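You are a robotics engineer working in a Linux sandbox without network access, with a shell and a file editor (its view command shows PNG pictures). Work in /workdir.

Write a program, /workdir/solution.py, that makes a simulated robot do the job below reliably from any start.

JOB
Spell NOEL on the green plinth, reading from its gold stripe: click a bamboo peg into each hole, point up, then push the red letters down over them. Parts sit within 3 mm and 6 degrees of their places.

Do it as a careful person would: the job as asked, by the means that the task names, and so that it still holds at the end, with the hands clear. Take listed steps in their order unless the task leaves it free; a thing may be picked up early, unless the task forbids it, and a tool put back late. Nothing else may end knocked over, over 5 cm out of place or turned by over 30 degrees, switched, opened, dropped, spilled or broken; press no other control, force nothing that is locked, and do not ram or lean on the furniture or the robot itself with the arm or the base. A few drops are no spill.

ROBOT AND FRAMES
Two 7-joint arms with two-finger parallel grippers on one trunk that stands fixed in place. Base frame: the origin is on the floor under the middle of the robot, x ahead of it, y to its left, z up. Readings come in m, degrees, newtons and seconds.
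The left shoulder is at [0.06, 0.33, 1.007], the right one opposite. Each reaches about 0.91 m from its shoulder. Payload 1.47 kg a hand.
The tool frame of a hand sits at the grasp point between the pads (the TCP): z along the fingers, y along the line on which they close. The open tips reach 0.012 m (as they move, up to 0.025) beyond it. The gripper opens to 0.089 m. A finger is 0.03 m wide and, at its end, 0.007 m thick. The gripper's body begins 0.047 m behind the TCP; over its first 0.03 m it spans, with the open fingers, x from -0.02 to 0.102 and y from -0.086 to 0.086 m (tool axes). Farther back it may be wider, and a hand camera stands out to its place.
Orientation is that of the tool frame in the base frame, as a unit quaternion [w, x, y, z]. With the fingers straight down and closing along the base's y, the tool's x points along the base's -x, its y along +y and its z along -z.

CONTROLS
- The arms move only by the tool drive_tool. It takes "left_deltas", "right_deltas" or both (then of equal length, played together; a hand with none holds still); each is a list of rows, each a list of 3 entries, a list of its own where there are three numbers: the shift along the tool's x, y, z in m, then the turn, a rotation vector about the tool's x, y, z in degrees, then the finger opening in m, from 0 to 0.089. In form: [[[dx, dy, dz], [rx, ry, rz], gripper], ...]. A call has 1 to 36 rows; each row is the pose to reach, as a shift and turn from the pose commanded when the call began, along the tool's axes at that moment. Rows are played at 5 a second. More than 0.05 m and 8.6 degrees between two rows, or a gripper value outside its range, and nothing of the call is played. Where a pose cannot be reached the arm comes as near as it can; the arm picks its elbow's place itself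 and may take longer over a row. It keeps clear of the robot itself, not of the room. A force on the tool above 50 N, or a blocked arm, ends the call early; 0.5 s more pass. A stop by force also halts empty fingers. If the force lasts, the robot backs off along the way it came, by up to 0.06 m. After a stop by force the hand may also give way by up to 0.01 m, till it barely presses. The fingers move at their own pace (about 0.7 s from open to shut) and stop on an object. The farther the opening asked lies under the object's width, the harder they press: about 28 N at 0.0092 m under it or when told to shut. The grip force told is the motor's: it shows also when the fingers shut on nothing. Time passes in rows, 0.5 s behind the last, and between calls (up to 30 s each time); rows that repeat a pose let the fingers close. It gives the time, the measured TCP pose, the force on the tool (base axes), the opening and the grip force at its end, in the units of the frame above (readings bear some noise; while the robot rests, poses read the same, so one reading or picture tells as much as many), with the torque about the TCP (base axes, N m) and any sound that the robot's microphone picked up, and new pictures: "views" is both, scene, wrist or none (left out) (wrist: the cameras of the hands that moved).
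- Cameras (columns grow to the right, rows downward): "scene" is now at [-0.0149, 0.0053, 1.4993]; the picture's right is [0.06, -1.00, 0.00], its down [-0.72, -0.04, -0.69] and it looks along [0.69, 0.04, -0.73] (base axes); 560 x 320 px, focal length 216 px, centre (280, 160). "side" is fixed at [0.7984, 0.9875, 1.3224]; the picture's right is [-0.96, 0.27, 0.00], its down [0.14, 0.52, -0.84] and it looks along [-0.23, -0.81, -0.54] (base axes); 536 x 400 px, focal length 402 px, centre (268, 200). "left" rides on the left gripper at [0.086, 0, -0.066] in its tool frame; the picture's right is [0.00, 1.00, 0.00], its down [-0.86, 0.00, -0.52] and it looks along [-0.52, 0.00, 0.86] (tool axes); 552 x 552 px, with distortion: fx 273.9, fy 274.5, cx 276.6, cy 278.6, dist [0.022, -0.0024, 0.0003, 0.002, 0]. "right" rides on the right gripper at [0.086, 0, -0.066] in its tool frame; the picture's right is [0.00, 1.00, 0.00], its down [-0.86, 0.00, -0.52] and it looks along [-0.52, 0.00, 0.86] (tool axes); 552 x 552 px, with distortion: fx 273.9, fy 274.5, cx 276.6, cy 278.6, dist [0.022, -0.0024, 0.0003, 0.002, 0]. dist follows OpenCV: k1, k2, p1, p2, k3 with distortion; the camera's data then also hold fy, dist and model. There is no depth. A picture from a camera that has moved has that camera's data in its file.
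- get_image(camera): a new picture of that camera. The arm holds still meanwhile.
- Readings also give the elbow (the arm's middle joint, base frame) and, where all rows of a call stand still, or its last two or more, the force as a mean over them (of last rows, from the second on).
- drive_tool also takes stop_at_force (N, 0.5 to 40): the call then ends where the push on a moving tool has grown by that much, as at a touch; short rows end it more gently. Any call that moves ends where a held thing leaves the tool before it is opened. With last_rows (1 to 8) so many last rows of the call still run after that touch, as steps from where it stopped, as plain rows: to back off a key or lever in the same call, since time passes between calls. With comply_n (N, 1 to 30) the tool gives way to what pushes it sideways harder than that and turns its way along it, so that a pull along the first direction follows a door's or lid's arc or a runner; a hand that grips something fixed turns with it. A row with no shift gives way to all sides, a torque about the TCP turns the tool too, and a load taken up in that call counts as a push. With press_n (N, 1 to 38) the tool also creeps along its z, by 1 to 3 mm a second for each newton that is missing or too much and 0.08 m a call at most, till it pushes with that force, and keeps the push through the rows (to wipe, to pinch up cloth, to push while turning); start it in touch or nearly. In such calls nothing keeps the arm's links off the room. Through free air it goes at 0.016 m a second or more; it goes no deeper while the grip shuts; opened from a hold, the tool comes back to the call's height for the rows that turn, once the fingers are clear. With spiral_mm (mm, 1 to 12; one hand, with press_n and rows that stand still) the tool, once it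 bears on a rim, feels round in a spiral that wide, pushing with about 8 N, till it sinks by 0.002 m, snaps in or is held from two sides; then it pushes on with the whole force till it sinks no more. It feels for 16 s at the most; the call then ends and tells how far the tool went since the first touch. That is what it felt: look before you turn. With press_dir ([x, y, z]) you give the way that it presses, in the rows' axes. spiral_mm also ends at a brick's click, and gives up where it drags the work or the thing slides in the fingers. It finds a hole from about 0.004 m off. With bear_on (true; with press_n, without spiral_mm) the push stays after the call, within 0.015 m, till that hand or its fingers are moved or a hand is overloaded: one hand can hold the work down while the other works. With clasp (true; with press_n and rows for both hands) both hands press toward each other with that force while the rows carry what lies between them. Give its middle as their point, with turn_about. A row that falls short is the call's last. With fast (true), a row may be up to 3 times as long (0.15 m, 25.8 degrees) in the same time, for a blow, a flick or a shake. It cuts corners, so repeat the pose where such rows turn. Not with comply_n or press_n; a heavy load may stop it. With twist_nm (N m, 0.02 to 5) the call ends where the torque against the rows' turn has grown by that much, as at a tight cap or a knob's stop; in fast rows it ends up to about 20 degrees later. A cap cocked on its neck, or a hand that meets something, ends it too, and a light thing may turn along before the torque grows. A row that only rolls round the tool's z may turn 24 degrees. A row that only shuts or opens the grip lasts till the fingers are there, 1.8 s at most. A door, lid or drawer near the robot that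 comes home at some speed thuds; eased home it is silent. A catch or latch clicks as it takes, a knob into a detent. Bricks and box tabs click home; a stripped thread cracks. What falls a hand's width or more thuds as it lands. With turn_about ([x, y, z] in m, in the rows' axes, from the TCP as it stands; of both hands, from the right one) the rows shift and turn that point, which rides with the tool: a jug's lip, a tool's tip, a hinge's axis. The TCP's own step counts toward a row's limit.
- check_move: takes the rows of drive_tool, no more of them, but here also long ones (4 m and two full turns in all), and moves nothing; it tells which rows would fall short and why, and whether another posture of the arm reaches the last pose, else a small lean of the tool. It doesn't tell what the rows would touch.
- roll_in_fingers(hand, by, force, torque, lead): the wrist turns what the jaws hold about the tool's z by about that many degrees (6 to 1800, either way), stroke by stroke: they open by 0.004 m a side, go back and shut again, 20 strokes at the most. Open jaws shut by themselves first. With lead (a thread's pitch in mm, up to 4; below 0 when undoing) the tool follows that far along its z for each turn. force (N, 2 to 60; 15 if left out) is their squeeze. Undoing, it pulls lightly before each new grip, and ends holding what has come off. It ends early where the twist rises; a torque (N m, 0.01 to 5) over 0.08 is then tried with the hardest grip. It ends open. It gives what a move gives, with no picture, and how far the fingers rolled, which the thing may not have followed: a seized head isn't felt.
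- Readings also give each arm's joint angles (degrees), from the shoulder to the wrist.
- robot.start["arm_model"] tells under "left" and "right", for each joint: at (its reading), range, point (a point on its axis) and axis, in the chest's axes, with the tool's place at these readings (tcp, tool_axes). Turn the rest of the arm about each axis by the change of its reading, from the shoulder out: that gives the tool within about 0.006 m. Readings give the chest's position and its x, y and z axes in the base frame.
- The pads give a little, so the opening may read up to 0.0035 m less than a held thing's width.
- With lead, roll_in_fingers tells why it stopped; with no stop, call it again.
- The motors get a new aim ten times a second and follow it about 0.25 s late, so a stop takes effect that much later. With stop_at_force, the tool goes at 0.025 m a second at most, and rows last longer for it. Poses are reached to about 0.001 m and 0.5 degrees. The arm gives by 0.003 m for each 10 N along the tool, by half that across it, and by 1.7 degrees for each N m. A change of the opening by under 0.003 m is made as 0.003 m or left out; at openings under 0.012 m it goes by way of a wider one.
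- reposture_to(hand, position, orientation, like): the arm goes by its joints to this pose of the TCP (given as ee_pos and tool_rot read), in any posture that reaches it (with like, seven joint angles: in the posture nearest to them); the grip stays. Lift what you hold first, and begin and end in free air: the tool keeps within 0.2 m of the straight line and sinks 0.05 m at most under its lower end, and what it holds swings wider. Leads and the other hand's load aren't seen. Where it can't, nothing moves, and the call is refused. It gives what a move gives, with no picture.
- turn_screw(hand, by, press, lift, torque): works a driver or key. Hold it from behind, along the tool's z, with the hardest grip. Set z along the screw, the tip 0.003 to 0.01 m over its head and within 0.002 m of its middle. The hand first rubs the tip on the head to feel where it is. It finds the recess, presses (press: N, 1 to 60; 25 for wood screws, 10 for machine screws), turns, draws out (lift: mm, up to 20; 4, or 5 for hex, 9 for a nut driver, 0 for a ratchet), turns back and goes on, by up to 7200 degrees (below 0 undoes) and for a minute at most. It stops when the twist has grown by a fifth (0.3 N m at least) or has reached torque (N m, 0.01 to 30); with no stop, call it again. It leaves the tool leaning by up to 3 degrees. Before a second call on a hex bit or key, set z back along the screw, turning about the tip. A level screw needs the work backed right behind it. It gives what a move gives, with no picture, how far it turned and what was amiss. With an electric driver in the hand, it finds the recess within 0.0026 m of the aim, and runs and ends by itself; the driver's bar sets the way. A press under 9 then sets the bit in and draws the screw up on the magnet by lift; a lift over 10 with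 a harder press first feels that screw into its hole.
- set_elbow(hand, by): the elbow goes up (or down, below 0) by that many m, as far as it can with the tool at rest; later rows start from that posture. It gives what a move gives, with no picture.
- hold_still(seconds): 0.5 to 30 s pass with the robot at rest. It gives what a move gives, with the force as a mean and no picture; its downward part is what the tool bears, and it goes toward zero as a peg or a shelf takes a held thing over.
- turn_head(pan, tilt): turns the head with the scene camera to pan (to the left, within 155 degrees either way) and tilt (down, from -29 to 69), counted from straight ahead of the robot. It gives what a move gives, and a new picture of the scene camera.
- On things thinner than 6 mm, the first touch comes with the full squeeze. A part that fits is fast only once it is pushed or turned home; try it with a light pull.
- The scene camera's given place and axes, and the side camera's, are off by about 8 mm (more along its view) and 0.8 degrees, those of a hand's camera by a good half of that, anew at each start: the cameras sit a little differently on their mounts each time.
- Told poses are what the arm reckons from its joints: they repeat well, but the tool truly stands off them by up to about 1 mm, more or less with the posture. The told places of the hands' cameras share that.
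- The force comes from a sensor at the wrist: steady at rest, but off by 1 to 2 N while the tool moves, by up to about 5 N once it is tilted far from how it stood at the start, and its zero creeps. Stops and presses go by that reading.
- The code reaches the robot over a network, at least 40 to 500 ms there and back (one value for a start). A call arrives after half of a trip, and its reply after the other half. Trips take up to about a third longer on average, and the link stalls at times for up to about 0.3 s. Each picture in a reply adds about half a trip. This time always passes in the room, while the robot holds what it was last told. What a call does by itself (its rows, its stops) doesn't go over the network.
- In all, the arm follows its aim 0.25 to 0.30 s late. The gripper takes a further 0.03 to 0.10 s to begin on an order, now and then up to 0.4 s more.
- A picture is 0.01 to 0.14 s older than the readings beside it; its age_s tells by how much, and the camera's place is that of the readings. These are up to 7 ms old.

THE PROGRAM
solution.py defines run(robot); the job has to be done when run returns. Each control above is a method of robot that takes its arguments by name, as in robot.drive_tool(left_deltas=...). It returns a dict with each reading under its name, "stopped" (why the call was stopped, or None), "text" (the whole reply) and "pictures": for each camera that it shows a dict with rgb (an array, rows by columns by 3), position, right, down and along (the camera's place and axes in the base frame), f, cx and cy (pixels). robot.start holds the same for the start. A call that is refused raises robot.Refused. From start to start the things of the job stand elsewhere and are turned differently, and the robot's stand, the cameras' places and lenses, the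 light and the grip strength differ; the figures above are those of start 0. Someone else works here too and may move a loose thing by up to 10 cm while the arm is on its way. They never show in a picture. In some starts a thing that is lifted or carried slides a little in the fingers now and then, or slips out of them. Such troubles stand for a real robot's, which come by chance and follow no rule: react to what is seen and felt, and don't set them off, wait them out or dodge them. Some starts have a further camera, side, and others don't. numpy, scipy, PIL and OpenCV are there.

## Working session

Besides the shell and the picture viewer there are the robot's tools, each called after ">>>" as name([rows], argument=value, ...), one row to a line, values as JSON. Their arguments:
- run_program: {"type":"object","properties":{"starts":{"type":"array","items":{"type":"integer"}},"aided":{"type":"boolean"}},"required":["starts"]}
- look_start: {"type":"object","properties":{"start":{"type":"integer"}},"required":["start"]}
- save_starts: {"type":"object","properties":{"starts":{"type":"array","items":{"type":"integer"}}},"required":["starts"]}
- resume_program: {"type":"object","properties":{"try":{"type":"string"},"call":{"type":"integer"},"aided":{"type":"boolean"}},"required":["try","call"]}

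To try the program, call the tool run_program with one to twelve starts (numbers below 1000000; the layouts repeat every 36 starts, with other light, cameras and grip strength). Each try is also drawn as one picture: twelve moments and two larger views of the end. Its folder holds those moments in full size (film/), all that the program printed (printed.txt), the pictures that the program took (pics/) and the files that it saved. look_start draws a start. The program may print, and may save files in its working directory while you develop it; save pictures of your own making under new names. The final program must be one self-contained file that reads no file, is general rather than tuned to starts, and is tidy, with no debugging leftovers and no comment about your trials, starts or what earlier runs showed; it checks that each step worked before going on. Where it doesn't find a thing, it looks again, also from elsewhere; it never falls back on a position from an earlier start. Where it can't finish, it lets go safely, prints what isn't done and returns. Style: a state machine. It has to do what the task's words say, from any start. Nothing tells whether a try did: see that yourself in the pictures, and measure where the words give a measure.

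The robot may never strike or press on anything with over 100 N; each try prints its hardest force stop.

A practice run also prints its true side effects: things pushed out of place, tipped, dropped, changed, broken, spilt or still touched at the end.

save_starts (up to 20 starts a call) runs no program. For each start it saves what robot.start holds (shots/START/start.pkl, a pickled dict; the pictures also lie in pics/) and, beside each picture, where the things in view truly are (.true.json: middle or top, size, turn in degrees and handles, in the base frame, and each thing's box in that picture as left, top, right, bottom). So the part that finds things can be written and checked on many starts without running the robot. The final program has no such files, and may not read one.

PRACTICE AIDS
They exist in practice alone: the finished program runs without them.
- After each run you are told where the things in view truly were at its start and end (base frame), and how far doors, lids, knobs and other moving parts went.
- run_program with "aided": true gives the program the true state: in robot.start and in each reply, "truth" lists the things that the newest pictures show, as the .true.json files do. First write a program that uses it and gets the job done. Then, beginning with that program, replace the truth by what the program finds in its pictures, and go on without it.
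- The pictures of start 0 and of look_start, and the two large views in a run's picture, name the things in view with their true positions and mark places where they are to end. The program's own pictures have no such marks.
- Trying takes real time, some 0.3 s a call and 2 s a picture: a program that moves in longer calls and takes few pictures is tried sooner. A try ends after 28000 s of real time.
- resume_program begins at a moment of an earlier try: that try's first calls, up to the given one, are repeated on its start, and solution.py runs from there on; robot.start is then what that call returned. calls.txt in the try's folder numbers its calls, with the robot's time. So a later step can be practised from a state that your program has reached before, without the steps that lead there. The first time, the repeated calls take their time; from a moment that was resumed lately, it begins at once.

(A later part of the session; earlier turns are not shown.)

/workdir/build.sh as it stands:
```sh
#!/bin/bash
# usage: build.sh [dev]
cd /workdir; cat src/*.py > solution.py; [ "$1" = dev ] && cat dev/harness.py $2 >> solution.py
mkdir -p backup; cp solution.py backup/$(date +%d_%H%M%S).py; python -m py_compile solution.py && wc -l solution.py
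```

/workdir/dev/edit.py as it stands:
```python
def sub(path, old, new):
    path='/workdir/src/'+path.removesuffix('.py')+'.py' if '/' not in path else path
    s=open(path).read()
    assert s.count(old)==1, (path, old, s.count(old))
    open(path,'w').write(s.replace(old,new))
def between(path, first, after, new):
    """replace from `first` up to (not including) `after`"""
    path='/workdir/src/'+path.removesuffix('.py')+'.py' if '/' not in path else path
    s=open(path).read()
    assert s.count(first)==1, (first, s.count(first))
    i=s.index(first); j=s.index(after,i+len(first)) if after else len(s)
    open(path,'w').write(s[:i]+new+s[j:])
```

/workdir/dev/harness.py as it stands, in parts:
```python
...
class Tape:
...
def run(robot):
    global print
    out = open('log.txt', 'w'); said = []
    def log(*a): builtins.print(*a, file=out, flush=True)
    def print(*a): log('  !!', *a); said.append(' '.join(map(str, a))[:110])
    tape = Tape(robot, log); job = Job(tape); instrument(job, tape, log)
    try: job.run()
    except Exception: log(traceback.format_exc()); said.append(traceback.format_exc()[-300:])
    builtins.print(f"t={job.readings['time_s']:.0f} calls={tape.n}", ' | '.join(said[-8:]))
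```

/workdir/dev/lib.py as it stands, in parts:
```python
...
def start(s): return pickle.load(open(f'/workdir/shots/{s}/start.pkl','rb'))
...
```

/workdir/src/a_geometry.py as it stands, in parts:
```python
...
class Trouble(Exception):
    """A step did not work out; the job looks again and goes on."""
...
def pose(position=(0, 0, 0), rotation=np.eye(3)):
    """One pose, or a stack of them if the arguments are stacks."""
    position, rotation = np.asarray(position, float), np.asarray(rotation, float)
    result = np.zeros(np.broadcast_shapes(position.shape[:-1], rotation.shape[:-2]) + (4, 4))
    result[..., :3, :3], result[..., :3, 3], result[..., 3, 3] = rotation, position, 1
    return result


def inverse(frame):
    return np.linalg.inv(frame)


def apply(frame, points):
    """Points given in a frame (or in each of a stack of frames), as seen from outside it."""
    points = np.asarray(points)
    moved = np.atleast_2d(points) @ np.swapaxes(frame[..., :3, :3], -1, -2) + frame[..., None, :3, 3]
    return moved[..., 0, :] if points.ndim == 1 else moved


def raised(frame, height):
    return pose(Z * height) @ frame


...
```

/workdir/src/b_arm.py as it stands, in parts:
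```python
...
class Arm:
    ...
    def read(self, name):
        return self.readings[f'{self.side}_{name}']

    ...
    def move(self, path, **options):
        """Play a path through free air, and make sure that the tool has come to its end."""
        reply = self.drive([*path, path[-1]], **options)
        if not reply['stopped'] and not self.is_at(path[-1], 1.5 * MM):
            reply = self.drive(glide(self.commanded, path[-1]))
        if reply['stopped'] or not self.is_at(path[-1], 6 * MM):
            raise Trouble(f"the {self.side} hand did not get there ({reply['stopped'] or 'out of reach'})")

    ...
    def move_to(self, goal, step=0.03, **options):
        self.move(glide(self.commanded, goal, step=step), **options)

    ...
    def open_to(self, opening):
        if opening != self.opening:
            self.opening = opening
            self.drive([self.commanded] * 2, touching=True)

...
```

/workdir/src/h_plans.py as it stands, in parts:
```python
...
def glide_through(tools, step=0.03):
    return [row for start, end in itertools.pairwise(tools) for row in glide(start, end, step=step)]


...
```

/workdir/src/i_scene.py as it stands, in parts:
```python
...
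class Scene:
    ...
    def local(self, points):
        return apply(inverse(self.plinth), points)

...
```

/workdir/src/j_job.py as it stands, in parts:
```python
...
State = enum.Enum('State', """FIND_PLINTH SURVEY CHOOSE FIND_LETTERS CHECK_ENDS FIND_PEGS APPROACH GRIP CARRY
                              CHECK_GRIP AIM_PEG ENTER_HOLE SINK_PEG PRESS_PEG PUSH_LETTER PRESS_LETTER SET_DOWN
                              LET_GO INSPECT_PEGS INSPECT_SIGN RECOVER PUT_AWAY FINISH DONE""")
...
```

```bash
cd /workdir; cat dev/o_press.py | head -30; cat dev/o_entry.py | head -20; cat src/b_arm.py
```

```text
PEGS_ONLY=True
_instrument=instrument
def instrument(job,tape,log):
    count=[zlib.crc32(tape.start['pictures']['scene']['rgb'].tobytes())%4]
    def press_peg(self=job):
        arm, peg = self.move.arm, self.thing; k=count[0]%4; count[0]+=1
        down=(-arm.commanded[2,:3]).tolist(); t0=arm.tool; T0=self.readings['time_s']; f0=np.array(arm.read('contact_force'))
        goal=pose((arm.commanded-self.move.drop)[:3,3]*[1,1,0])@raised(self.move.drop,-.008)
        try:
            if k==0: reply=arm.drive([*glide(arm.commanded,goal,step=.001),goal,goal],touching=True,comply_n=1.5)
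            if k==1: reply=arm.drive([arm.commanded]*10,press_n=20,comply_n=1.5,press_dir=down)
            if k==2: reply=arm.drive(glide(arm.commanded,raised(arm.commanded,-.006),step=.0005),press_n=20,comply_n=1.5,press_dir=down)
            if k==3: reply=arm.drive([arm.commanded]*10,press_n=20,spiral_mm=1,press_dir=down)
        except self.robot.Refused as e: reply={}; log('REFUSED',k,e)
        arm.commanded=arm.tool
        log(f"PRESS k{k} {'SNAP' if 'snap' in str(reply.get('heard')) else '----'} tilt {slant_of(-t0[:3,2]):.0f} from {(t0[2,3]-self.move.drop[2,3])*1e3:.0f} went",((arm.tool-t0)[:3,3]*1e3).round(1),'turn',turn_of(inverse(t0)@arm.tool).round(1),'F',(np.array(arm.read('contact_force'))-f0).round(1),f"{self.readings['time_s']-T0:.0f}s grip {arm.read('grasp_force')}",str(reply.get('stopped'))[11:70])
        peg.clicked |= 'snap' in str(reply.get('heard'))
        peg.home = peg.clicked or not self.may_try(('press', peg.hole), 2)
        peg.frame = self.scene.in_hole(peg.hole, HOLE_DEPTH if peg.home else 0.013)
        self.pegs_inspected = True
        return State.LET_GO
    job.press_peg=press_peg; job.MOST_MOVES=16; job.MOST_SEARCHES=0
    _instrument(job,tape,log)
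PEGS_ONLY=True
_instrument=instrument
def instrument(job,tape,log):
    rng=np.random.default_rng(zlib.crc32(tape.start['pictures']['scene']['rgb'].tobytes())); count=[rng.integers(3),rng.integers(4)]
    def true(self,c):
        self.eyes.picture(self.move.arm); self.eyes.views=[]; t=min(tape.pegs,key=lambda t:np.linalg.norm(c-t['centre']))
        return f"true {(.795-t['centre'][2])*1e3:.0f} tilt {t['tilt']:.0f} pl {tape.truth['sign plinth']['tilt']:.0f}"
    def enter_hole(self=job):
        move, arm, peg, scene = self.move, self.move.arm, self.thing, self.scene
        n=self.tries[self.tries['move'],'enter']; self.tries[self.tries['move'],'enter']+=1
        y=arm.commanded[:3,1]; x=np.cross(y,Z); down=(-arm.commanded[2,:3]).tolist()
        a=rng.uniform(0,6.28); r=1.3*(n<1); off=(r*math.cos(a),r*math.sin(a))
        allowed = PEG_LENGTH + scene.top - move.target.frame[2, 3]
        rim = pose((off[0]*x+off[1]*y)*MM + allowed * Z) @ move.drop
        arm.move_to(raised(rim, 3 * MM), step=0.005); D=lambda:(rim[2,3]-arm.tool[2,3])*1e3
        arm.touch_down(raised(rim,-allowed),3); d0=D(); t0=arm.tool; k='-'; reply={}
        if d0<2.5:
            k=(2,3,4)[count[0]%3]; count[0]+=1; c=arm.commanded
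            reply=arm.drive([pose((x*math.cos(i*.7)+y*math.sin(i*.7))*(.6+i*.05)*MM)@c for i in range(36)],press_n=k,comply_n=3,press_dir=down)
        d1=D(); t1=arm.tool
# ---------------------------------------------------------------------------- the arms

class Kinematics:
    """The arm model, for many postures (rows of seven angles in radians) at once."""

    ARM_LENGTH, WRIST_OFFSET, HAND_LENGTH = 0.649, 0.076, 0.247

    def __init__(self, model, chest):
        self.at = np.radians(model['at'])
        self.limits = np.radians(np.array(model['range']) + [7, -7]).T
        self.points = np.array(model['point']) + chest
        self.axes = unit(np.array(model['axis']))
        self.tool = pose(np.array(model['tcp']) + chest,
                         Rotation.from_matrix(np.array(model['tool_axes']).T).as_matrix())
        self.cross = np.array([np.cross(np.eye(3), axis) for axis in self.axes])
        self.shoulder = self.points[0]

    def forward(self, postures):
        """The tool's pose, and a point on each joint's axis with that axis."""
        angles = (postures - self.at)[..., None, None]
        turns = np.eye(3) + np.sin(angles) * self.cross + (1 - np.cos(angles)) * (self.cross @ self.cross)
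        rotation, shift, points, axes = np.tile(np.eye(3), (len(postures), 1, 1)), 0, [], []
        for joint in range(7):
            points.append(rotation @ self.points[joint] + shift)
            axes.append(rotation @ self.axes[joint])
            rotation = rotation @ turns[:, joint]
            shift = points[-1] - rotation @ self.points[joint]
        return pose(shift, rotation) @ self.tool, np.stack(points, 1), np.stack(axes, 1)

    def solve(self, goal, postures, rounds):
        """Postures moved toward the goal, and how far each of them stays off it."""
        for round_ in range(rounds + 1):
            tool, points, axes = self.forward(postures)
            error = np.hstack([goal[:3, 3] - tool[:, :3, 3],
                               0.3 * np.radians(turn_of(goal @ inverse(tool)))])
            miss = np.linalg.norm(error, axis=1)
            if round_ == rounds or miss.max() < 0.3 * MM:
                return postures, miss
            slope = np.concatenate([np.cross(axes, tool[:, None, :3, 3] - points), 0.3 * axes], 2)
            normal = np.swapaxes(slope, 1, 2) @ slope + 2e-4 * np.eye(6)
            step = (slope @ np.linalg.solve(normal, error[..., None]))[..., 0]
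            step *= np.minimum(1, 0.4 / (np.abs(step).max(1, keepdims=True) + 1e-9))
            postures = np.clip(postures + step, *self.limits)

    def strain(self, postures):
        """How far postures are from an easy one with the elbow up."""
        elbow_drop = 0.3 + self.shoulder[2] - self.forward(postures)[1][:, 3, 2]
        return (4 * elbow_drop + 20 * np.maximum(0, elbow_drop - 0.22) + 0.15 * (postures[:, [0, 2, 4]] ** 2).sum(1)
                + 2 * np.maximum(0, 0.3 - postures[:, 5]) + 2 * np.maximum(0, np.abs(postures[:, 6]) - 2.7))

    def postures_for(self, goal):
        """Up to six postures with the elbow up that reach the goal, the easiest first."""
        facing = math.radians(heading_of(goal[:3, 3] - self.shoulder)) * self.axes[0, 2]
        seeds = [[facing + 0.6 * lean, 0.5, -lean, 1.4, wrist, 1.1, roll]
                 for lean in (-0.7, 0, 0.7) for wrist in (-1, 0, 1) for roll in (-2.3, 0, 2.3)]
        postures, miss = self.solve(goal, np.array(seeds), 25)
        strain, kept = self.strain(postures), []
        for index in np.argsort(strain):
            if miss[index] < MM and strain[index] < 3 and len(kept) < 6 \
                    and all(np.abs(postures[index] - other).max() > 0.3 for other in kept):
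                kept.append(postures[index])
        return np.reshape(kept, (-1, 7))

    def follow(self, postures, path):
        """The postures along a path, from each of those that can follow it without a jump."""
        trails = np.array(postures)[:, None]
        rolls = self.roll(np.concatenate([self.forward(trails[:1, 0])[0], path]))
        if np.abs(np.diff(rolls)).max(initial=0) > 180:
            return trails[:0]
        for goal in path:
            if len(trails):
                moved, miss = self.solve(goal, trails[:, -1], 5)
                good = (miss < 2 * MM) & (np.abs(moved - trails[:, -1]).max(1) < 0.6)
                trails = np.concatenate([trails, moved[:, None]], 1)[good]
        return trails

    def links(self, posture):
        """Shoulder, elbow, wrist, the back of the hand and the TCP."""
        tool, joints, _ = self.forward(posture.reshape(1, 7))
        return np.vstack([joints[0, [0, 3, 4]], apply(tool[0], [[0, 0, -self.HAND_LENGTH], [0, 0, 0]])])

    def shoulder_from_wrist(self, tools):
        """Where the shoulder lies from the back of the hand, along the tool's axes."""
        return np.einsum('...i,...ij->...j', self.shoulder - tools[..., :3, 3], tools[..., :3, :3]) \
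            + Z * self.HAND_LENGTH

    def spare_reach(self, tools):
        """By how much the arm could be shorter and still reach these poses."""
        x, y, z = np.moveaxis(self.shoulder_from_wrist(tools), -1, 0)
        return self.ARM_LENGTH - np.hypot(z, np.hypot(x, y) - self.WRIST_OFFSET)

    def roll(self, tools):
        """About the angle of the last joint; its stops lie where the camera faces the shoulder."""
        return heading_of(-self.shoulder_from_wrist(tools))

    def effort(self, tools):
        """A rough cost of holding these poses; infinite for those out of reach."""
        spare, tilt = self.spare_reach(tools), slant_of(-tools[..., :3, 2])
        bend = slant_of(-unit(self.shoulder_from_wrist(tools)))
        cost = ((tilt / 60) ** 2 + 1.5 * np.clip(1 - spare / 0.04, 0, 1) ** 2
                + np.clip((np.abs(self.roll(tools)) - 150) / 20, 0, 2) + np.clip((50 - bend) / 20, 0, 2))
        return np.where((spare > 0.004) & (tilt < 77), cost, np.inf)

    def within_reach(self, tool, spare=0.02):
        """The pose, drawn level toward the shoulder as far as is needed to reach it."""
        inward = unit((self.shoulder - tool[:3, 3]) * [1, 1, 0])
        tools = pose(np.arange(0, 0.3, 0.005)[:, None] * inward) @ tool
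        return tools[np.argmax(self.spare_reach(tools) >= spare)]


class Arm:
    """One arm: its readings, its commanded pose and the calls that move it."""

    def __init__(self, robot, readings, side):
        self.robot, self.readings, self.side = robot, readings, side
        self.outward = 1 if side == 'left' else -1
        self.model = Kinematics(readings['arm_model'][side], np.array(readings['chest position']))
        self.commanded, self.opening = self.tool, WIDE_OPEN
        self.mount_error = np.eye(4)
        self.board_yellow, self.board_warmth = 0.32, 0.15       # the board's colour in this hand's camera
        self.clicks = 0                         # heard while this arm worked

    def note(self, reply):
        self.readings.update(reply)
        self.clicks += 'snap' in str(reply.get('heard'))

    def read(self, name):
        return self.readings[f'{self.side}_{name}']

    @property
    def tool(self):
        w, x, y, z = self.read('tool_rot')
        return pose(self.read('ee_pos'), Rotation.from_quat([x, y, z, w]).as_matrix())

    @property
    def posture(self):
        return np.radians([self.read('joint angles')])

    @property
    def width(self):
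        return self.read('grip_width')

    @property
    def links(self):
        return self.model.links(self.posture)

    def rows(self, path):
        """The rows for a path; their rotation vectors grow on past half a turn."""
        steps, rows, turned = inverse(self.commanded) @ path, [], 0 * Z
        for shift, turn in zip(steps[:, :3, 3], turn_of(steps)):
            ways = np.array([turn, turn - 360 * unit(turn)])
            turned = ways[np.linalg.norm(ways - turned, axis=1).argmin()]
            rows.append([shift.tolist(), turned.tolist(), float(self.opening)])
        return rows

    def drive(self, path, touching=False, **options):
        """Play a path of tool poses; the reply of the last call tells whether it was stopped."""
        for first in range(0, len(path), 36):
            part = np.asarray(path[first:first + 36])
            reply = self.robot.drive_tool(**{f'{self.side}_deltas': self.rows(part)}, **options)
            self.note(reply)
            self.commanded = part[-1]
            if reply['stopped'] or 'press_n' in options:
                self.commanded = self.tool
                return reply
        distance, angle = apart(self.commanded, self.tool)
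        if not touching and (distance > 2 * MM or angle > 1.5):
            self.note(self.robot.hold_still(seconds=0.5))
            distance, angle = apart(self.commanded, self.tool)
            if distance > 2 * MM or angle > 1.5:
                self.commanded = self.tool
        return reply

    def move(self, path, **options):
        """Play a path through free air, and make sure that the tool has come to its end."""
        reply = self.drive([*path, path[-1]], **options)
        if not reply['stopped'] and not self.is_at(path[-1], 1.5 * MM):
            reply = self.drive(glide(self.commanded, path[-1]))
        if reply['stopped'] or not self.is_at(path[-1], 6 * MM):
            raise Trouble(f"the {self.side} hand did not get there ({reply['stopped'] or 'out of reach'})")

    def can_follow(self, path):
        """Ask the robot whether the hand would get along a path."""
        picked = np.unique(np.linspace(0, len(path) - 1, 36).round().astype(int))
        reply = self.robot.check_move(**{f'{self.side}_deltas': self.rows(np.asarray(path)[picked])})
        return f'{self.side} hand would fall short' not in reply

    def move_to(self, goal, step=0.03, **options):
        self.move(glide(self.commanded, goal, step=step), **options)

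    def touch_down(self, goal, force):
        """Go slowly straight down to a goal, or until the push has grown by a force."""
        above = raised(goal, self.commanded[2, 3] - goal[2, 3])
        return self.drive([*glide(above, goal, step=1.2 * MM), goal], touching=True, stop_at_force=force)

    def press(self, force, give, stirring, drift=0 * Z):
        """Press straight down while stirring (rows of mm ahead and aside), and give way to a push from the side."""
        aside = self.commanded[:3, 1]
        shifts = stirring * MM @ [unit(np.cross(aside, Z)), aside] + np.linspace(0, drift, len(stirring))
        self.drive(pose(shifts) @ self.commanded, press_n=force, comply_n=give,
                   press_dir=(-self.commanded[2, :3]).tolist())
        self.note(self.robot.hold_still(seconds=0.5))
        self.commanded = self.tool

    def is_at(self, goal, tolerance):
        distance, angle = apart(goal, self.tool)
        return distance < tolerance and angle < tolerance / MM

    def open_to(self, opening):
        if opening != self.opening:
            self.opening = opening
            self.drive([self.commanded] * 2, touching=True)

    def reposture(self, goal, posture):
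        """Go by the joints; False if the robot finds no way."""
        x, y, z, w = Rotation.from_matrix(goal[:3, :3]).as_quat()
        try:
            reply = self.robot.reposture_to(hand=self.side, position=goal[:3, 3].tolist(),
                                            orientation=[w, x, y, z], like=np.degrees(posture).tolist())
        except self.robot.Refused:
            return False
        self.note(reply)
        self.commanded = goal if self.is_at(goal, 2 * MM) and not reply['stopped'] else self.tool
        return self.is_at(goal, 0.01)
```

```bash
cd /workdir/dev; cat > p.py <<'EOF'
from edit import *
s=open('harness.py').read()
s=s.replace("zlib.crc32(tape.start['pictures']['scene']['rgb'].tobytes())","zlib.crc32(tape.start['pictures']['scene']['rgb'].tobytes()) if 'scene' in tape.start['pictures'] else 1")
s=s.replace("    try: job.run()\n","    if 'scene' not in tape.start['pictures']:\n        job.tries[State.FIND_PLINTH] = 1\n        for a in job.arms: a.opening = a.width; a.move_to(raised(a.commanded, .03))\n    try: job.run()\n")
open('harness.py','w').write(s)
EOF
python3 p.py; cd ..; echo "PEGS_ONLY=True" > dev/o_only.py; ./build.sh dev dev/o_only.py
```

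```text
2590 solution.py
```

>>> resume_program(try="031_start11", call=172, aided=true)

```text
start 11: the program ran to its end; ended at 436 s after 91 calls; force stops 0; side effects: none; picture: runs/034_start11/film.png
truly, at the start (base frame, m): tall letter n middle [0.742, -0.212, 0.807], turned 134.0 degrees; tall letter o middle [0.536, 0.031, 0.807], turned 89.0 degrees; tall letter e middle [0.616, -0.224, 0.807], turned 147.0 degrees; tall letter l middle [0.727, 0.371, 0.807], turned 141.0 degrees; bamboo peg middle [0.575, 0.2, 0.771], turned -90.0 degrees; bamboo peg middle [0.575, 0.16, 0.771], turned -90.0 degrees; bamboo peg middle [0.575, 0.12, 0.771], turned -90.0 degrees; bamboo peg middle [0.575, 0.08, 0.771], turned -90.0 degrees; bamboo peg middle [0.575, 0.04, 0.771], turned -90.0 degrees; bamboo peg middle [0.575, 0.0, 0.771], turned -90.0 degrees; bamboo peg middle [0.575, -0.04, 0.771], turned -90.0 degrees; sign kit board middle [0.635, 0.08, 0.752], turned -90.0 degrees; sign plinth middle [0.695, 0.08, 0.764], turned -90.0 degrees
truly, at the end (base frame, m): tall letter n middle [0.742, -0.212, 0.807], turned 134.0 degrees; tall letter o middle [0.536, 0.031, 0.807], turned 89.0 degrees; tall letter e middle [0.616, -0.224, 0.807], turned 147.0 degrees; tall letter l middle [0.727, 0.371, 0.807], turned 141.0 degrees; bamboo peg middle [0.695, 0.229, 0.776], turned -90.0 degrees; bamboo peg middle [0.695, 0.179, 0.776], turned -88.0 degrees; bamboo peg middle [0.695, 0.122, 0.776], turned -89.0 degrees; bamboo peg middle [0.695, 0.06, 0.776], turned -88.0 degrees; bamboo peg middle [0.694, 0.028, 0.776], turned -12.0 degrees; bamboo peg middle [0.698, -0.004, 0.78], turned 173.0 degrees; bamboo peg middle [0.575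, -0.04, 0.771], turned -90.0 degrees
t=436 calls=91 The left camera does not find the holes. | The left camera does not find the holes. | The left camera does not find the holes. | The left camera does not find the holes. | Not done: no peg is clicked into hole 1; no peg is clicked into hole 2; no peg is clicked into hole 3; no peg
```

```bash
cd /workdir; cat > dev/o_wall.py <<'EOF'
PEGS_ONLY=True
_instrument=instrument
def instrument(job,tape,log):
    rng=np.random.default_rng(zlib.crc32(tape.start['pictures']['scene']['rgb'].tobytes())); n=[0]; carry0=job.carry
    def carry():
        m=job.move
        if job.thing.name=='peg' and job.thing.rim is not None and m.target.hole in (1,3) and n[0]<2:
            n[0]+=1; job.thing.rim=None
            m.arm.move([*glide_through(m.way_out,0.01),*m.carry])
            at=job.scene.local(apply(m.arm.commanded@inverse(m.grasp.tool),job.thing.foot))
            want=np.array([at[0]+rng.uniform(-.01,.02), rng.uniform(-.043,-.036), -.006])
            step=job.scene.plinth[:3,:3]@(want-at)
            m.arm.move_to(pose(step*[1,1,0])@m.arm.commanded); m.arm.move_to(pose(step*[0,0,1])@m.arm.commanded)
            log('  !! FORCED DROP peg'); m.arm.open_to(.03); m.arm.robot.hold_still(seconds=.5); m.arm.move_to(raised(m.arm.commanded,.05)); m.arm.open_to(0.); raise Trouble('forced drop')
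        return carry0()
    job.carry=carry
    _instrument(job,tape,log)
EOF
./build.sh dev dev/o_wall.py
```

```text
2606 solution.py
```

>>> run_program(starts=[1,2,3,4,7,8,9,14,16,17,20,28], aided=true)

```text
start 1: the program ran to its end; ended at 830 s after 432 calls; force stops 0; side effects: none; picture: runs/035_start1/film.png
truly, at the start (base frame, m): tall letter n middle [0.724, -0.32, 0.807], turned 9.0 degrees; tall letter o middle [0.692, 0.259, 0.807], turned 171.0 degrees; tall letter e middle [0.606, -0.282, 0.807], turned 152.0 degrees; tall letter l middle [0.584, 0.381, 0.807], turned 149.0 degrees; bamboo peg middle [0.625, 0.15, 0.771], turned -90.0 degrees; bamboo peg middle [0.625, 0.11, 0.771], turned -90.0 degrees; bamboo peg middle [0.625, 0.07, 0.771], turned -90.0 degrees; bamboo peg middle [0.625, 0.03, 0.771], turned -90.0 degrees; bamboo peg middle [0.625, -0.01, 0.771], turned -90.0 degrees; bamboo peg middle [0.625, -0.05, 0.771], turned -90.0 degrees; bamboo peg middle [0.625, -0.09, 0.771], turned -90.0 degrees
truly, at the end (base frame, m): tall letter n middle [0.724, -0.32, 0.807], turned 9.0 degrees; tall letter o middle [0.692, 0.259, 0.807], turned 171.0 degrees; tall letter e middle [0.606, -0.282, 0.807], turned 152.0 degrees; tall letter l middle [0.584, 0.381, 0.807], turned 149.0 degrees; bamboo peg middle [0.745, 0.177, 0.776], turned -72.0 degrees; bamboo peg middle [0.745, 0.127, 0.776], turned -66.0 degrees; bamboo peg middle [0.745, 0.07, 0.776], turned -89.0 degrees; bamboo peg middle [0.706, -0.004, 0.771], turned -90.0 degrees; bamboo peg middle [0.745, 0.008, 0.776], turned -89.0 degrees; bamboo peg middle [0.745, -0.024, 0.776], turned -74.0 degrees; bamboo peg middle [0.745, -0.072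, 0.776], turned -92.0 degrees
truly, parts that move: second pink pin box lid turns from 0 (shut) to 95 (open) degrees: -0 at the start, -0 to -0 on the way, -0 at the end; first yellow pin box lid turns from 0 (shut) to 95 (open) degrees: -0 at the start, -0 to -0 on the way, -0 at the end; first pink pin box lid turns from 0 (shut) to 95 (open) degrees: -0 at the start, -0 to -0 on the way, -0 at the end
t=830 calls=432 CARRY: forced drop | CARRY: forced drop | Not done: no peg is clicked into hole 7; the N is not on its pegs; the O is not on its pegs; the E is not on i

start 2: the program ran to its end; ended at 551 s after 334 calls; force stops 0; side effects: none; picture: runs/035_start2/film.png
truly, at the start (base frame, m): tall letter n middle [0.488, -0.346, 0.807], turned 132.0 degrees; tall letter o middle [0.561, 0.326, 0.807], turned 79.0 degrees; tall letter e middle [0.625, -0.249, 0.807], turned -139.0 degrees; tall letter l middle [0.552, 0.243, 0.807], turned 174.0 degrees; bamboo peg middle [0.475, 0.1, 0.771], turned -90.0 degrees; bamboo peg middle [0.475, 0.06, 0.771], turned -90.0 degrees; bamboo peg middle [0.475, 0.02, 0.771], turned -90.0 degrees; bamboo peg middle [0.475, -0.02, 0.771], turned -90.0 degrees; bamboo peg middle [0.475, -0.06, 0.771], turned -90.0 degrees; bamboo peg middle [0.475, -0.1, 0.771], turned -90.0 degrees; bamboo peg middle [0.475, -0.14, 0.771], turned -90.0 degrees; sign plinth middle [0.595, -0.02, 0.764], turned -90.0 degrees; sign kit board middle [0.535, -0.02, 0.752], turned -90.0 degrees; foam letter b middle [0.783, -0.044, 0.761], turned 171.0 degrees; number one template middle [0.803, 0.166, 0.74], turned -90.0 degrees; set square middle [0.786, 0.091, 0.741], turned -178.0 degrees
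truly, at the end (base frame, m): tall letter n middle [0.488, -0.346, 0.807], turned 132.0 degrees; tall letter o middle [0.561, 0.326, 0.807], turned 79.0 degrees; tall letter e middle [0.625, -0.249, 0.807], turned -139.0 degrees; tall letter l middle [0.552, 0.243, 0.807], turned 174.0 degrees; bamboo peg middle [0.594, 0.129, 0.776], turned -90.0 degrees; bamboo peg middle [0.594, 0.079, 0.776], turned -101.0 degrees; bamboo peg middle [0.594, 0.022, 0.776], turned -88.0 degrees; bamboo peg middle [0.594, -0.161, 0.776], turned -82.0 degrees; bamboo peg middle [0.594, -0.04, 0.776], turned -92.0 degrees; bamboo peg middle [0.594, -0.072, 0.776], turned -92.0 degrees; bamboo peg middle [0.594, -0.12, 0.776], turned -91.0 degrees
truly, parts that move: second pink pin box lid turns from 0 (shut) to 95 (open) degrees: -0 at the start, -0 to -0 on the way, -0 at the end
t=551 calls=334 CARRY: forced drop | GRIP: the left hand did not get there (stopped in row 6 (left hand): the force on the tool changed by as much  | CARRY: forced drop | The peg has slid far in the fingers. | Not done: the N is not on its pegs; the O is not on its pegs; the E is not on its pegs; the L is not on its pe

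start 3: the program ran to its end; ended at 617 s after 355 calls; force stops 0; side effects: none; picture: runs/035_start3/film.png
truly, at the start (base frame, m): tall letter n middle [0.54, -0.29, 0.807], turned -107.0 degrees; tall letter o middle [0.686, 0.391, 0.807], turned -52.0 degrees; tall letter e middle [0.647, -0.29, 0.807], turned -50.0 degrees; tall letter l middle [0.586, 0.301, 0.807], turned -95.0 degrees; bamboo peg middle [0.525, 0.15, 0.771], turned -90.0 degrees; bamboo peg middle [0.525, 0.11, 0.771], turned -90.0 degrees; bamboo peg middle [0.525, 0.07, 0.771], turned -90.0 degrees; bamboo peg middle [0.525, 0.03, 0.771], turned -90.0 degrees; bamboo peg middle [0.525, -0.01, 0.771], turned -90.0 degrees; bamboo peg middle [0.525, -0.05, 0.771], turned -90.0 degrees; bamboo peg middle [0.525, -0.09, 0.771], turned -90.0 degrees; sign kit board middle [0.585, 0.03, 0.752], turned -90.0 degrees; sign plinth middle [0.645, 0.03, 0.764], turned -90.0 degrees
truly, at the end (base frame, m): tall letter n middle [0.54, -0.29, 0.807], turned -107.0 degrees; tall letter o middle [0.686, 0.391, 0.807], turned -52.0 degrees; tall letter e middle [0.647, -0.29, 0.807], turned -50.0 degrees; tall letter l middle [0.586, 0.301, 0.807], turned -95.0 degrees; bamboo peg middle [0.645, 0.179, 0.776], turned -88.0 degrees; bamboo peg middle [0.645, 0.129, 0.776], turned -80.0 degrees; bamboo peg middle [0.645, 0.072, 0.776], turned -89.0 degrees; bamboo peg middle [0.644, -0.111, 0.776], turned -91.0 degrees; bamboo peg middle [0.645, 0.01, 0.776], turned -92.0 degrees; bamboo peg middle [0.644, -0.022, 0.776], turned -90.0 degrees; bamboo peg middle [0.644, -0.07, 0.776], turned -91.0 degrees
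truly, parts that move: second pink pin box lid turns from 0 (shut) to 95 (open) degrees: -0 at the start, -0 to -0 on the way, -0 at the end
t=617 calls=355 CARRY: forced drop | CARRY: forced drop | Not done: the N is not on its pegs; the O is not on its pegs; the E is not on its pegs; the L is not on its pe

start 4: the program ran to its end; ended at 1074 s after 540 calls; force stops 0; side effects: none; picture: runs/035_start4/film.png
truly, at the start (base frame, m): tall letter n middle [0.441, 0.011, 0.807], turned -166.0 degrees; tall letter o middle [0.587, 0.404, 0.807], turned 41.0 degrees; tall letter e middle [0.569, -0.058, 0.807], turned 18.0 degrees; tall letter l middle [0.601, 0.472, 0.807], turned 9.0 degrees; bamboo peg middle [0.475, 0.3, 0.771], turned -90.0 degrees; bamboo peg middle [0.475, 0.26, 0.771], turned -90.0 degrees; bamboo peg middle [0.475, 0.22, 0.771], turned -90.0 degrees; bamboo peg middle [0.475, 0.18, 0.771], turned -90.0 degrees; bamboo peg middle [0.475, 0.14, 0.771], turned -90.0 degrees; bamboo peg middle [0.475, 0.1, 0.771], turned -90.0 degrees; bamboo peg middle [0.475, 0.06, 0.771], turned -90.0 degrees; sign kit board middle [0.535, 0.18, 0.752], turned -90.0 degrees; sign plinth middle [0.595, 0.18, 0.764], turned -90.0 degrees
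truly, at the end (base frame, m): tall letter n middle [0.441, 0.011, 0.807], turned -166.0 degrees; tall letter o middle [0.587, 0.404, 0.807], turned 41.0 degrees; tall letter e middle [0.569, -0.058, 0.807], turned 18.0 degrees; tall letter l middle [0.601, 0.472, 0.807], turned 9.0 degrees; bamboo peg middle [0.596, 0.329, 0.776], turned -75.0 degrees; bamboo peg middle [0.536, 0.29, 0.756], turned -140.0 degrees; bamboo peg middle [0.556, 0.265, 0.771], turned -90.0 degrees; bamboo peg middle [0.596, 0.279, 0.776], turned -75.0 degrees; bamboo peg middle [0.595, 0.222, 0.776], turned -74.0 degrees; bamboo peg middle [0.595, 0.16, 0.776], turned -89.0 degrees; bamboo peg middle [0.595, 0.128, 0.776], turned -73.0 degrees
t=1074 calls=540 CARRY: forced drop | The peg is not where it was. | The peg is not where it was. | The peg is not where it was. | The peg is not where it was. | CARRY: forced drop | Not done: no peg is clicked into hole 6; no peg is clicked into hole 7; the N is not on its pegs; the O is not

start 7: the program ran to its end; ended at 846 s after 447 calls; force stops 0; side effects: none; picture: runs/035_start7/film.png
truly, at the start (base frame, m): tall letter n middle [0.47, 0.16, 0.807], turned 82.0 degrees; tall letter o middle [0.682, 0.457, 0.807], turned 72.0 degrees; tall letter e middle [0.665, -0.047, 0.807], turned -166.0 degrees; tall letter l middle [0.53, 0.472, 0.807], turned -19.0 degrees; bamboo peg middle [0.525, 0.3, 0.771], turned -90.0 degrees; bamboo peg middle [0.525, 0.26, 0.771], turned -90.0 degrees; bamboo peg middle [0.525, 0.22, 0.771], turned -90.0 degrees; bamboo peg middle [0.525, 0.18, 0.771], turned -90.0 degrees; bamboo peg middle [0.525, 0.14, 0.771], turned -90.0 degrees; bamboo peg middle [0.525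, 0.1, 0.771], turned -90.0 degrees; bamboo peg middle [0.525, 0.06, 0.771], turned -90.0 degrees; sign kit board middle [0.585, 0.18, 0.752], turned -90.0 degrees; sign plinth middle [0.645, 0.18, 0.764], turned -90.0 degrees
truly, at the end (base frame, m): tall letter n middle [0.47, 0.16, 0.807], turned 82.0 degrees; tall letter o middle [0.682, 0.457, 0.807], turned 72.0 degrees; tall letter e middle [0.665, -0.047, 0.807], turned -166.0 degrees; tall letter l middle [0.53, 0.472, 0.807], turned -19.0 degrees; bamboo peg middle [0.646, 0.329, 0.776], turned -90.0 degrees; bamboo peg middle [0.645, 0.08, 0.776], turned -79.0 degrees; bamboo peg middle [0.644, 0.039, 0.776], turned -97.0 degrees; bamboo peg middle [0.646, 0.279, 0.776], turned -78.0 degrees; bamboo peg middle [0.645, 0.222, 0.776], turned -80.0 degrees; bamboo peg middle [0.645, 0.16, 0.776], turned -88.0 degrees; bamboo peg middle [0.645, 0.128, 0.776], turned -73.0 degrees
truly, parts that move: second pink pin box lid turns from 0 (shut) to 95 (open) degrees: -0 at the start, -0 to -0 on the way, -0 at the end; first yellow pin box lid turns from 0 (shut) to 95 (open) degrees: -0 at the start, -0 to -0 on the way, -0 at the end
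t=846 calls=447 CARRY: forced drop | The peg is not where it was. | CARRY: forced drop | Not done: the N is not on its pegs; the O is not on its pegs; the E is not on its pegs; the L is not on its pe

start 8: the program ran to its end; ended at 601 s after 333 calls; force stops 0; side effects: none; picture: runs/035_start8/film.png
truly, at the start (base frame, m): tall letter n middle [0.493, -0.049, 0.807], turned -139.0 degrees; tall letter o middle [0.469, 0.479, 0.807], turned 91.0 degrees; tall letter e middle [0.664, -0.1, 0.807], turned 130.0 degrees; tall letter l middle [0.535, 0.494, 0.807], turned 75.0 degrees; bamboo peg middle [0.525, 0.3, 0.771], turned -90.0 degrees; bamboo peg middle [0.525, 0.26, 0.771], turned -90.0 degrees; bamboo peg middle [0.525, 0.22, 0.771], turned -90.0 degrees; bamboo peg middle [0.525, 0.18, 0.771], turned -90.0 degrees; bamboo peg middle [0.525, 0.14, 0.771], turned -90.0 degrees; bamboo peg middle [0.525, 0.1, 0.771], turned -90.0 degrees; bamboo peg middle [0.525, 0.06, 0.771], turned -90.0 degrees; sign kit board middle [0.585, 0.18, 0.752], turned -90.0 degrees; sign plinth middle [0.645, 0.18, 0.764], turned -90.0 degrees
truly, at the end (base frame, m): tall letter n middle [0.493, -0.049, 0.807], turned -139.0 degrees; tall letter o middle [0.469, 0.479, 0.807], turned 91.0 degrees; tall letter e middle [0.664, -0.1, 0.807], turned 130.0 degrees; tall letter l middle [0.535, 0.494, 0.807], turned 75.0 degrees; bamboo peg middle [0.645, 0.329, 0.776], turned -90.0 degrees; bamboo peg middle [0.579, 0.284, 0.756], turned -103.0 degrees; bamboo peg middle [0.603, 0.27, 0.771], turned -83.0 degrees; bamboo peg middle [0.645, 0.279, 0.776], turned -89.0 degrees; bamboo peg middle [0.645, 0.222, 0.776], turned -88.0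 degrees; bamboo peg middle [0.645, 0.16, 0.776], turned -89.0 degrees; bamboo peg middle [0.645, 0.128, 0.776], turned -89.0 degrees
truly, parts that move: second pink pin box lid turns from 0 (shut) to 95 (open) degrees: -0 at the start, -0 to -0 on the way, -0 at the end; first pink pin box lid turns from 0 (shut) to 95 (open) degrees: -0 at the start, -0 to -0 on the way, -0 at the end
t=601 calls=333 CARRY: forced drop | CARRY: forced drop | Not done: no peg is clicked into hole 6; no peg is clicked into hole 7; the N is not on its pegs; the O is not

start 9: the program ran to its end; ended at 756 s after 427 calls; force stops 0; side effects: none; picture: runs/035_start9/film.png
truly, at the start (base frame, m): tall letter n middle [0.544, -0.202, 0.807], turned -53.0 degrees; tall letter o middle [0.74, 0.248, 0.807], turned -19.0 degrees; tall letter e middle [0.656, -0.231, 0.807], turned 171.0 degrees; tall letter l middle [0.56, 0.288, 0.807], turned 171.0 degrees; bamboo peg middle [0.575, 0.15, 0.771], turned -90.0 degrees; bamboo peg middle [0.575, 0.11, 0.771], turned -90.0 degrees; bamboo peg middle [0.575, 0.07, 0.771], turned -90.0 degrees; bamboo peg middle [0.575, 0.03, 0.771], turned -90.0 degrees; bamboo peg middle [0.575, -0.01, 0.771], turned -90.0 degrees; bamboo peg middle [0.575, -0.05, 0.771], turned -90.0 degrees; bamboo peg middle [0.575, -0.09, 0.771], turned -90.0 degrees; sign kit board middle [0.635, 0.03, 0.752], turned -90.0 degrees; sign plinth middle [0.695, 0.03, 0.764], turned -90.0 degrees; foam number three middle [0.908, -0.255, 0.762], turned 114.0 degrees; round template middle [0.904, -0.238, 0.74], turned -90.0 degrees
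truly, at the end (base frame, m): tall letter n middle [0.544, -0.202, 0.807], turned -53.0 degrees; tall letter o middle [0.74, 0.248, 0.807], turned -19.0 degrees; tall letter e middle [0.656, -0.231, 0.807], turned 171.0 degrees; tall letter l middle [0.56, 0.288, 0.807], turned 171.0 degrees; bamboo peg middle [0.696, 0.178, 0.776], turned -89.0 degrees; bamboo peg middle [0.696, 0.128, 0.776], turned -49.0 degrees; bamboo peg middle [0.696, 0.071, 0.776], turned -90.0 degrees; bamboo peg middle [0.696, 0.009, 0.776], turned -70.0 degrees; bamboo peg middle [0.695, -0.023, 0.776], turned -89.0 degrees; bamboo peg middle [0.695, -0.071, 0.776], turned -75.0 degrees; bamboo peg middle [0.695, -0.112, 0.776], turned -92.0 degrees
truly, parts that move: second pink pin box lid turns from 0 (shut) to 95 (open) degrees: -0 at the start, -0 to -0 on the way, -0 at the end; first pink pin box lid turns from 0 (shut) to 95 (open) degrees: -0 at the start, -0 to -0 on the way, -0 at the end
t=756 calls=427 CARRY: forced drop | CARRY: forced drop | Not done: the N is not on its pegs; the O is not on its pegs; the E is not on its pegs; the L is not on its pe

start 14: the program ran to its end; ended at 743 s after 357 calls; force stops 0; side effects: none; picture: runs/035_start14/film.png
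truly, at the start (base frame, m): tall letter n middle [0.546, -0.24, 0.807], turned 149.0 degrees; tall letter o middle [0.459, 0.292, 0.807], turned -11.0 degrees; tall letter e middle [0.527, -0.316, 0.807], turned -146.0 degrees; tall letter l middle [0.566, 0.222, 0.807], turned 117.0 degrees; bamboo peg middle [0.475, 0.1, 0.771], turned -90.0 degrees; bamboo peg middle [0.475, 0.06, 0.771], turned -90.0 degrees; bamboo peg middle [0.475, 0.02, 0.771], turned -90.0 degrees; bamboo peg middle [0.475, -0.02, 0.771], turned -90.0 degrees; bamboo peg middle [0.475, -0.06, 0.771], turned -90.0 degrees; bamboo peg middle [0.475, -0.1, 0.771], turned -90.0 degrees; bamboo peg middle [0.475, -0.14, 0.771], turned -90.0 degrees; sign kit board middle [0.535, -0.02, 0.752], turned -90.0 degrees; sign plinth middle [0.595, -0.02, 0.764], turned -90.0 degrees; letter x template middle [0.729, 0.343, 0.741], turned -90.0 degrees
truly, at the end (base frame, m): tall letter n middle [0.546, -0.24, 0.807], turned 149.0 degrees; tall letter o middle [0.459, 0.292, 0.807], turned -11.0 degrees; tall letter e middle [0.527, -0.316, 0.807], turned -146.0 degrees; tall letter l middle [0.566, 0.222, 0.807], turned 117.0 degrees; bamboo peg middle [0.594, 0.129, 0.776], turned -73.0 degrees; bamboo peg middle [0.594, 0.079, 0.776], turned -94.0 degrees; bamboo peg middle [0.594, 0.022, 0.776], turned -88.0 degrees; bamboo peg middle [0.594, -0.161, 0.776], turned -99.0 degrees; bamboo peg middle [0.594, -0.04, 0.776], turned -91.0 degrees; bamboo peg middle [0.594, -0.072, 0.776], turned -89.0 degrees; bamboo peg middle [0.594, -0.12, 0.776], turned -89.0 degrees
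truly, parts that move: second pink pin box lid turns from 0 (shut) to 95 (open) degrees: -0 at the start, -0 to -0 on the way, -0 at the end
t=742 calls=357 CARRY: forced drop | CARRY: forced drop | Not done: the N is not on its pegs; the O is not on its pegs; the E is not on its pegs; the L is not on its pe

start 16: the program ran to its end; ended at 1518 s after 672 calls; force stops 0; side effects: none; picture: runs/035_start16/film.png
truly, at the start (base frame, m): tall letter n middle [0.551, -0.051, 0.807], turned 95.0 degrees; tall letter o middle [0.573, 0.408, 0.807], turned -164.0 degrees; tall letter e middle [0.538, -0.164, 0.807], turned -5.0 degrees; tall letter l middle [0.53, 0.5, 0.807], turned -50.0 degrees; bamboo peg middle [0.525, 0.3, 0.771], turned -90.0 degrees; bamboo peg middle [0.525, 0.26, 0.771], turned -90.0 degrees; bamboo peg middle [0.525, 0.22, 0.771], turned -90.0 degrees; bamboo peg middle [0.525, 0.18, 0.771], turned -90.0 degrees; bamboo peg middle [0.525, 0.14, 0.771], turned -90.0 degrees; bamboo peg middle [0.525, 0.1, 0.771], turned -90.0 degrees; bamboo peg middle [0.525, 0.06, 0.771], turned -90.0 degrees; sign kit board middle [0.585, 0.18, 0.752], turned -90.0 degrees; sign plinth middle [0.645, 0.18, 0.764], turned -90.0 degrees
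truly, at the end (base frame, m): tall letter n middle [0.551, -0.051, 0.807], turned 95.0 degrees; tall letter o middle [0.573, 0.408, 0.807], turned -164.0 degrees; tall letter e middle [0.538, -0.164, 0.807], turned -5.0 degrees; tall letter l middle [0.53, 0.5, 0.807], turned -50.0 degrees; bamboo peg middle [0.645, 0.329, 0.776], turned -104.0 degrees; bamboo peg middle [0.605, 0.263, 0.771], turned -81.0 degrees; bamboo peg middle [0.525, 0.22, 0.771], turned -90.0 degrees; bamboo peg middle [0.525, 0.18, 0.771], turned -90.0 degrees; bamboo peg middle [0.525, 0.14, 0.771], turned -90.0 degrees; bamboo peg middle [0.525, 0.1, 0.771], turned -90.0 degrees; bamboo peg middle [0.525, 0.06, 0.771], turned -90.0 degrees
truly, parts that move: second pink pin box lid turns from 0 (shut) to 95 (open) degrees: -0 at the start, -0 to -0 on the way, -0 at the end; first yellow pin box lid turns from 0 (shut) to 95 (open) degrees: -0 at the start, -0 to -0 on the way, -0 at the end
t=1518 calls=672 CARRY: forced drop | GRIP: the fingers shut to 0 mm | The peg is not where it was. | GRIP: the fingers shut to 0 mm | The peg is not where it was. | The peg is not where it was. | The peg is not where it was. | Not done: no peg is clicked into hole 2; no peg is clicked into hole 3; no peg is clicked into hole 4; no peg

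start 17: the program ran to its end; ended at 799 s after 412 calls; force stops 0; side effects: none; picture: runs/035_start17/film.png
truly, at the start (base frame, m): tall letter n middle [0.554, -0.312, 0.807], turned 85.0 degrees; tall letter o middle [0.498, 0.28, 0.807], turned -172.0 degrees; tall letter e middle [0.697, -0.256, 0.807], turned -33.0 degrees; tall letter l middle [0.527, 0.383, 0.807], turned -110.0 degrees; bamboo peg middle [0.525, 0.15, 0.771], turned -90.0 degrees; bamboo peg middle [0.525, 0.11, 0.771], turned -90.0 degrees; bamboo peg middle [0.525, 0.07, 0.771], turned -90.0 degrees; bamboo peg middle [0.525, 0.03, 0.771], turned -90.0 degrees; bamboo peg middle [0.525, -0.01, 0.771], turned -90.0 degrees; bamboo peg middle [0.525, -0.05, 0.771], turned -90.0 degrees; bamboo peg middle [0.525, -0.09, 0.771], turned -90.0 degrees; sign kit board middle [0.585, 0.03, 0.752], turned -90.0 degrees; sign plinth middle [0.645, 0.03, 0.764], turned -90.0 degrees
truly, at the end (base frame, m): tall letter n middle [0.554, -0.312, 0.807], turned 85.0 degrees; tall letter o middle [0.498, 0.28, 0.807], turned -172.0 degrees; tall letter e middle [0.697, -0.256, 0.807], turned -33.0 degrees; tall letter l middle [0.527, 0.383, 0.807], turned -110.0 degrees; bamboo peg middle [0.646, 0.177, 0.776], turned -88.0 degrees; bamboo peg middle [0.646, 0.127, 0.776], turned -81.0 degrees; bamboo peg middle [0.646, 0.07, 0.776], turned -84.0 degrees; bamboo peg middle [0.646, -0.024, 0.776], turned -82.0 degrees; bamboo peg middle [0.646, 0.008, 0.776], turned -92.0 degrees; bamboo peg middle [0.646, -0.072, 0.776], turned -92.0 degrees; bamboo peg middle [0.646, -0.113, 0.776], turned -92.0 degrees
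truly, parts that move: second pink pin box lid turns from 0 (shut) to 95 (open) degrees: -0 at the start, -0 to -0 on the way, -0 at the end; first pink pin box lid turns from 0 (shut) to 95 (open) degrees: -0 at the start, -0 to -0 on the way, -0 at the end
t=799 calls=412 CARRY: forced drop | CARRY: forced drop | Not done: the N is not on its pegs; the O is not on its pegs; the E is not on its pegs; the L is not on its pe

start 20: the program ran to its end; ended at 714 s after 350 calls; force stops 0; side effects: none; picture: runs/035_start20/film.png
truly, at the start (base frame, m): tall letter n middle [0.544, -0.188, 0.807], turned 10.0 degrees; tall letter o middle [0.488, 0.295, 0.807], turned -32.0 degrees; tall letter e middle [0.469, -0.268, 0.807], turned 98.0 degrees; tall letter l middle [0.633, 0.27, 0.807], turned 152.0 degrees; bamboo peg middle [0.475, 0.15, 0.771], turned -90.0 degrees; bamboo peg middle [0.475, 0.11, 0.771], turned -90.0 degrees; bamboo peg middle [0.475, 0.07, 0.771], turned -90.0 degrees; bamboo peg middle [0.475, 0.03, 0.771], turned -90.0 degrees; bamboo peg middle [0.475, -0.01, 0.771], turned -90.0 degrees; bamboo peg middle [0.475, -0.05, 0.771], turned -90.0 degrees; bamboo peg middle [0.475, -0.09, 0.771], turned -90.0 degrees; sign kit board middle [0.535, 0.03, 0.752], turned -90.0 degrees; sign plinth middle [0.595, 0.03, 0.764], turned -90.0 degrees; foam letter b middle [0.783, 0.006, 0.761], turned 171.0 degrees; number one template middle [0.802, 0.216, 0.74], turned -90.0 degrees
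truly, at the end (base frame, m): tall letter n middle [0.544, -0.188, 0.807], turned 10.0 degrees; tall letter o middle [0.488, 0.295, 0.807], turned -32.0 degrees; tall letter e middle [0.469, -0.268, 0.807], turned 98.0 degrees; tall letter l middle [0.633, 0.27, 0.807], turned 152.0 degrees; bamboo peg middle [0.596, 0.178, 0.776], turned -88.0 degrees; bamboo peg middle [0.596, -0.112, 0.776], turned -163.0 degrees; bamboo peg middle [0.596, 0.128, 0.776], turned -37.0 degrees; bamboo peg middle [0.596, 0.071, 0.776], turned -89.0 degrees; bamboo peg middle [0.596, 0.009, 0.776], turned -89.0 degrees; bamboo peg middle [0.596, -0.023, 0.776], turned -88.0 degrees; bamboo peg middle [0.596, -0.071, 0.776], turned -90.0 degrees
truly, parts that move: second pink pin box lid turns from 0 (shut) to 95 (open) degrees: -0 at the start, -0 to -0 on the way, -0 at the end; first yellow pin box lid turns from 0 (shut) to 95 (open) degrees: -0 at the start, -0 to -0 on the way, -0 at the end; first pink pin box lid turns from 0 (shut) to 95 (open) degrees: -0 at the start, -0 to -0 on the way, -0 at the end
t=714 calls=350 CARRY: forced drop | CARRY: forced drop | Not done: the N is not on its pegs; the O is not on its pegs; the E is not on its pegs; the L is not on its pe

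start 28: the program ran to its end; ended at 800 s after 425 calls; force stops 0; side effects: none; picture: runs/035_start28/film.png
truly, at the start (base frame, m): tall letter n middle [0.547, -0.178, 0.807], turned 176.0 degrees; tall letter o middle [0.47, 0.28, 0.807], turned -89.0 degrees; tall letter e middle [0.698, -0.149, 0.807], turned 5.0 degrees; tall letter l middle [0.499, 0.439, 0.807], turned 4.0 degrees; bamboo peg middle [0.525, 0.25, 0.771], turned -90.0 degrees; bamboo peg middle [0.525, 0.21, 0.771], turned -90.0 degrees; bamboo peg middle [0.525, 0.17, 0.771], turned -90.0 degrees; bamboo peg middle [0.525, 0.13, 0.771], turned -90.0 degrees; bamboo peg middle [0.525, 0.09, 0.771], turned -90.0 degrees; bamboo peg middle [0.525, 0.05, 0.771], turned -90.0 degrees; bamboo peg middle [0.525, 0.01, 0.771], turned -90.0 degrees; sign kit board middle [0.585, 0.13, 0.752], turned -90.0 degrees; sign plinth middle [0.645, 0.13, 0.764], turned -90.0 degrees
truly, at the end (base frame, m): tall letter n middle [0.547, -0.178, 0.807], turned 176.0 degrees; tall letter o middle [0.47, 0.28, 0.807], turned -89.0 degrees; tall letter e middle [0.698, -0.149, 0.807], turned 5.0 degrees; tall letter l middle [0.499, 0.439, 0.807], turned 4.0 degrees; bamboo peg middle [0.646, 0.278, 0.776], turned -89.0 degrees; bamboo peg middle [0.646, 0.228, 0.776], turned -60.0 degrees; bamboo peg middle [0.646, 0.171, 0.776], turned -89.0 degrees; bamboo peg middle [0.645, 0.109, 0.776], turned -80.0 degrees; bamboo peg middle [0.645, 0.077, 0.776], turned -89.0 degrees; bamboo peg middle [0.645, 0.029, 0.776], turned -89.0 degrees; bamboo peg middle [0.645, -0.012, 0.776], turned -89.0 degrees
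t=800 calls=425 CARRY: forced drop | CARRY: forced drop | Not done: the N is not on its pegs; the O is not on its pegs; the E is not on its pegs; the L is not on its pe
```

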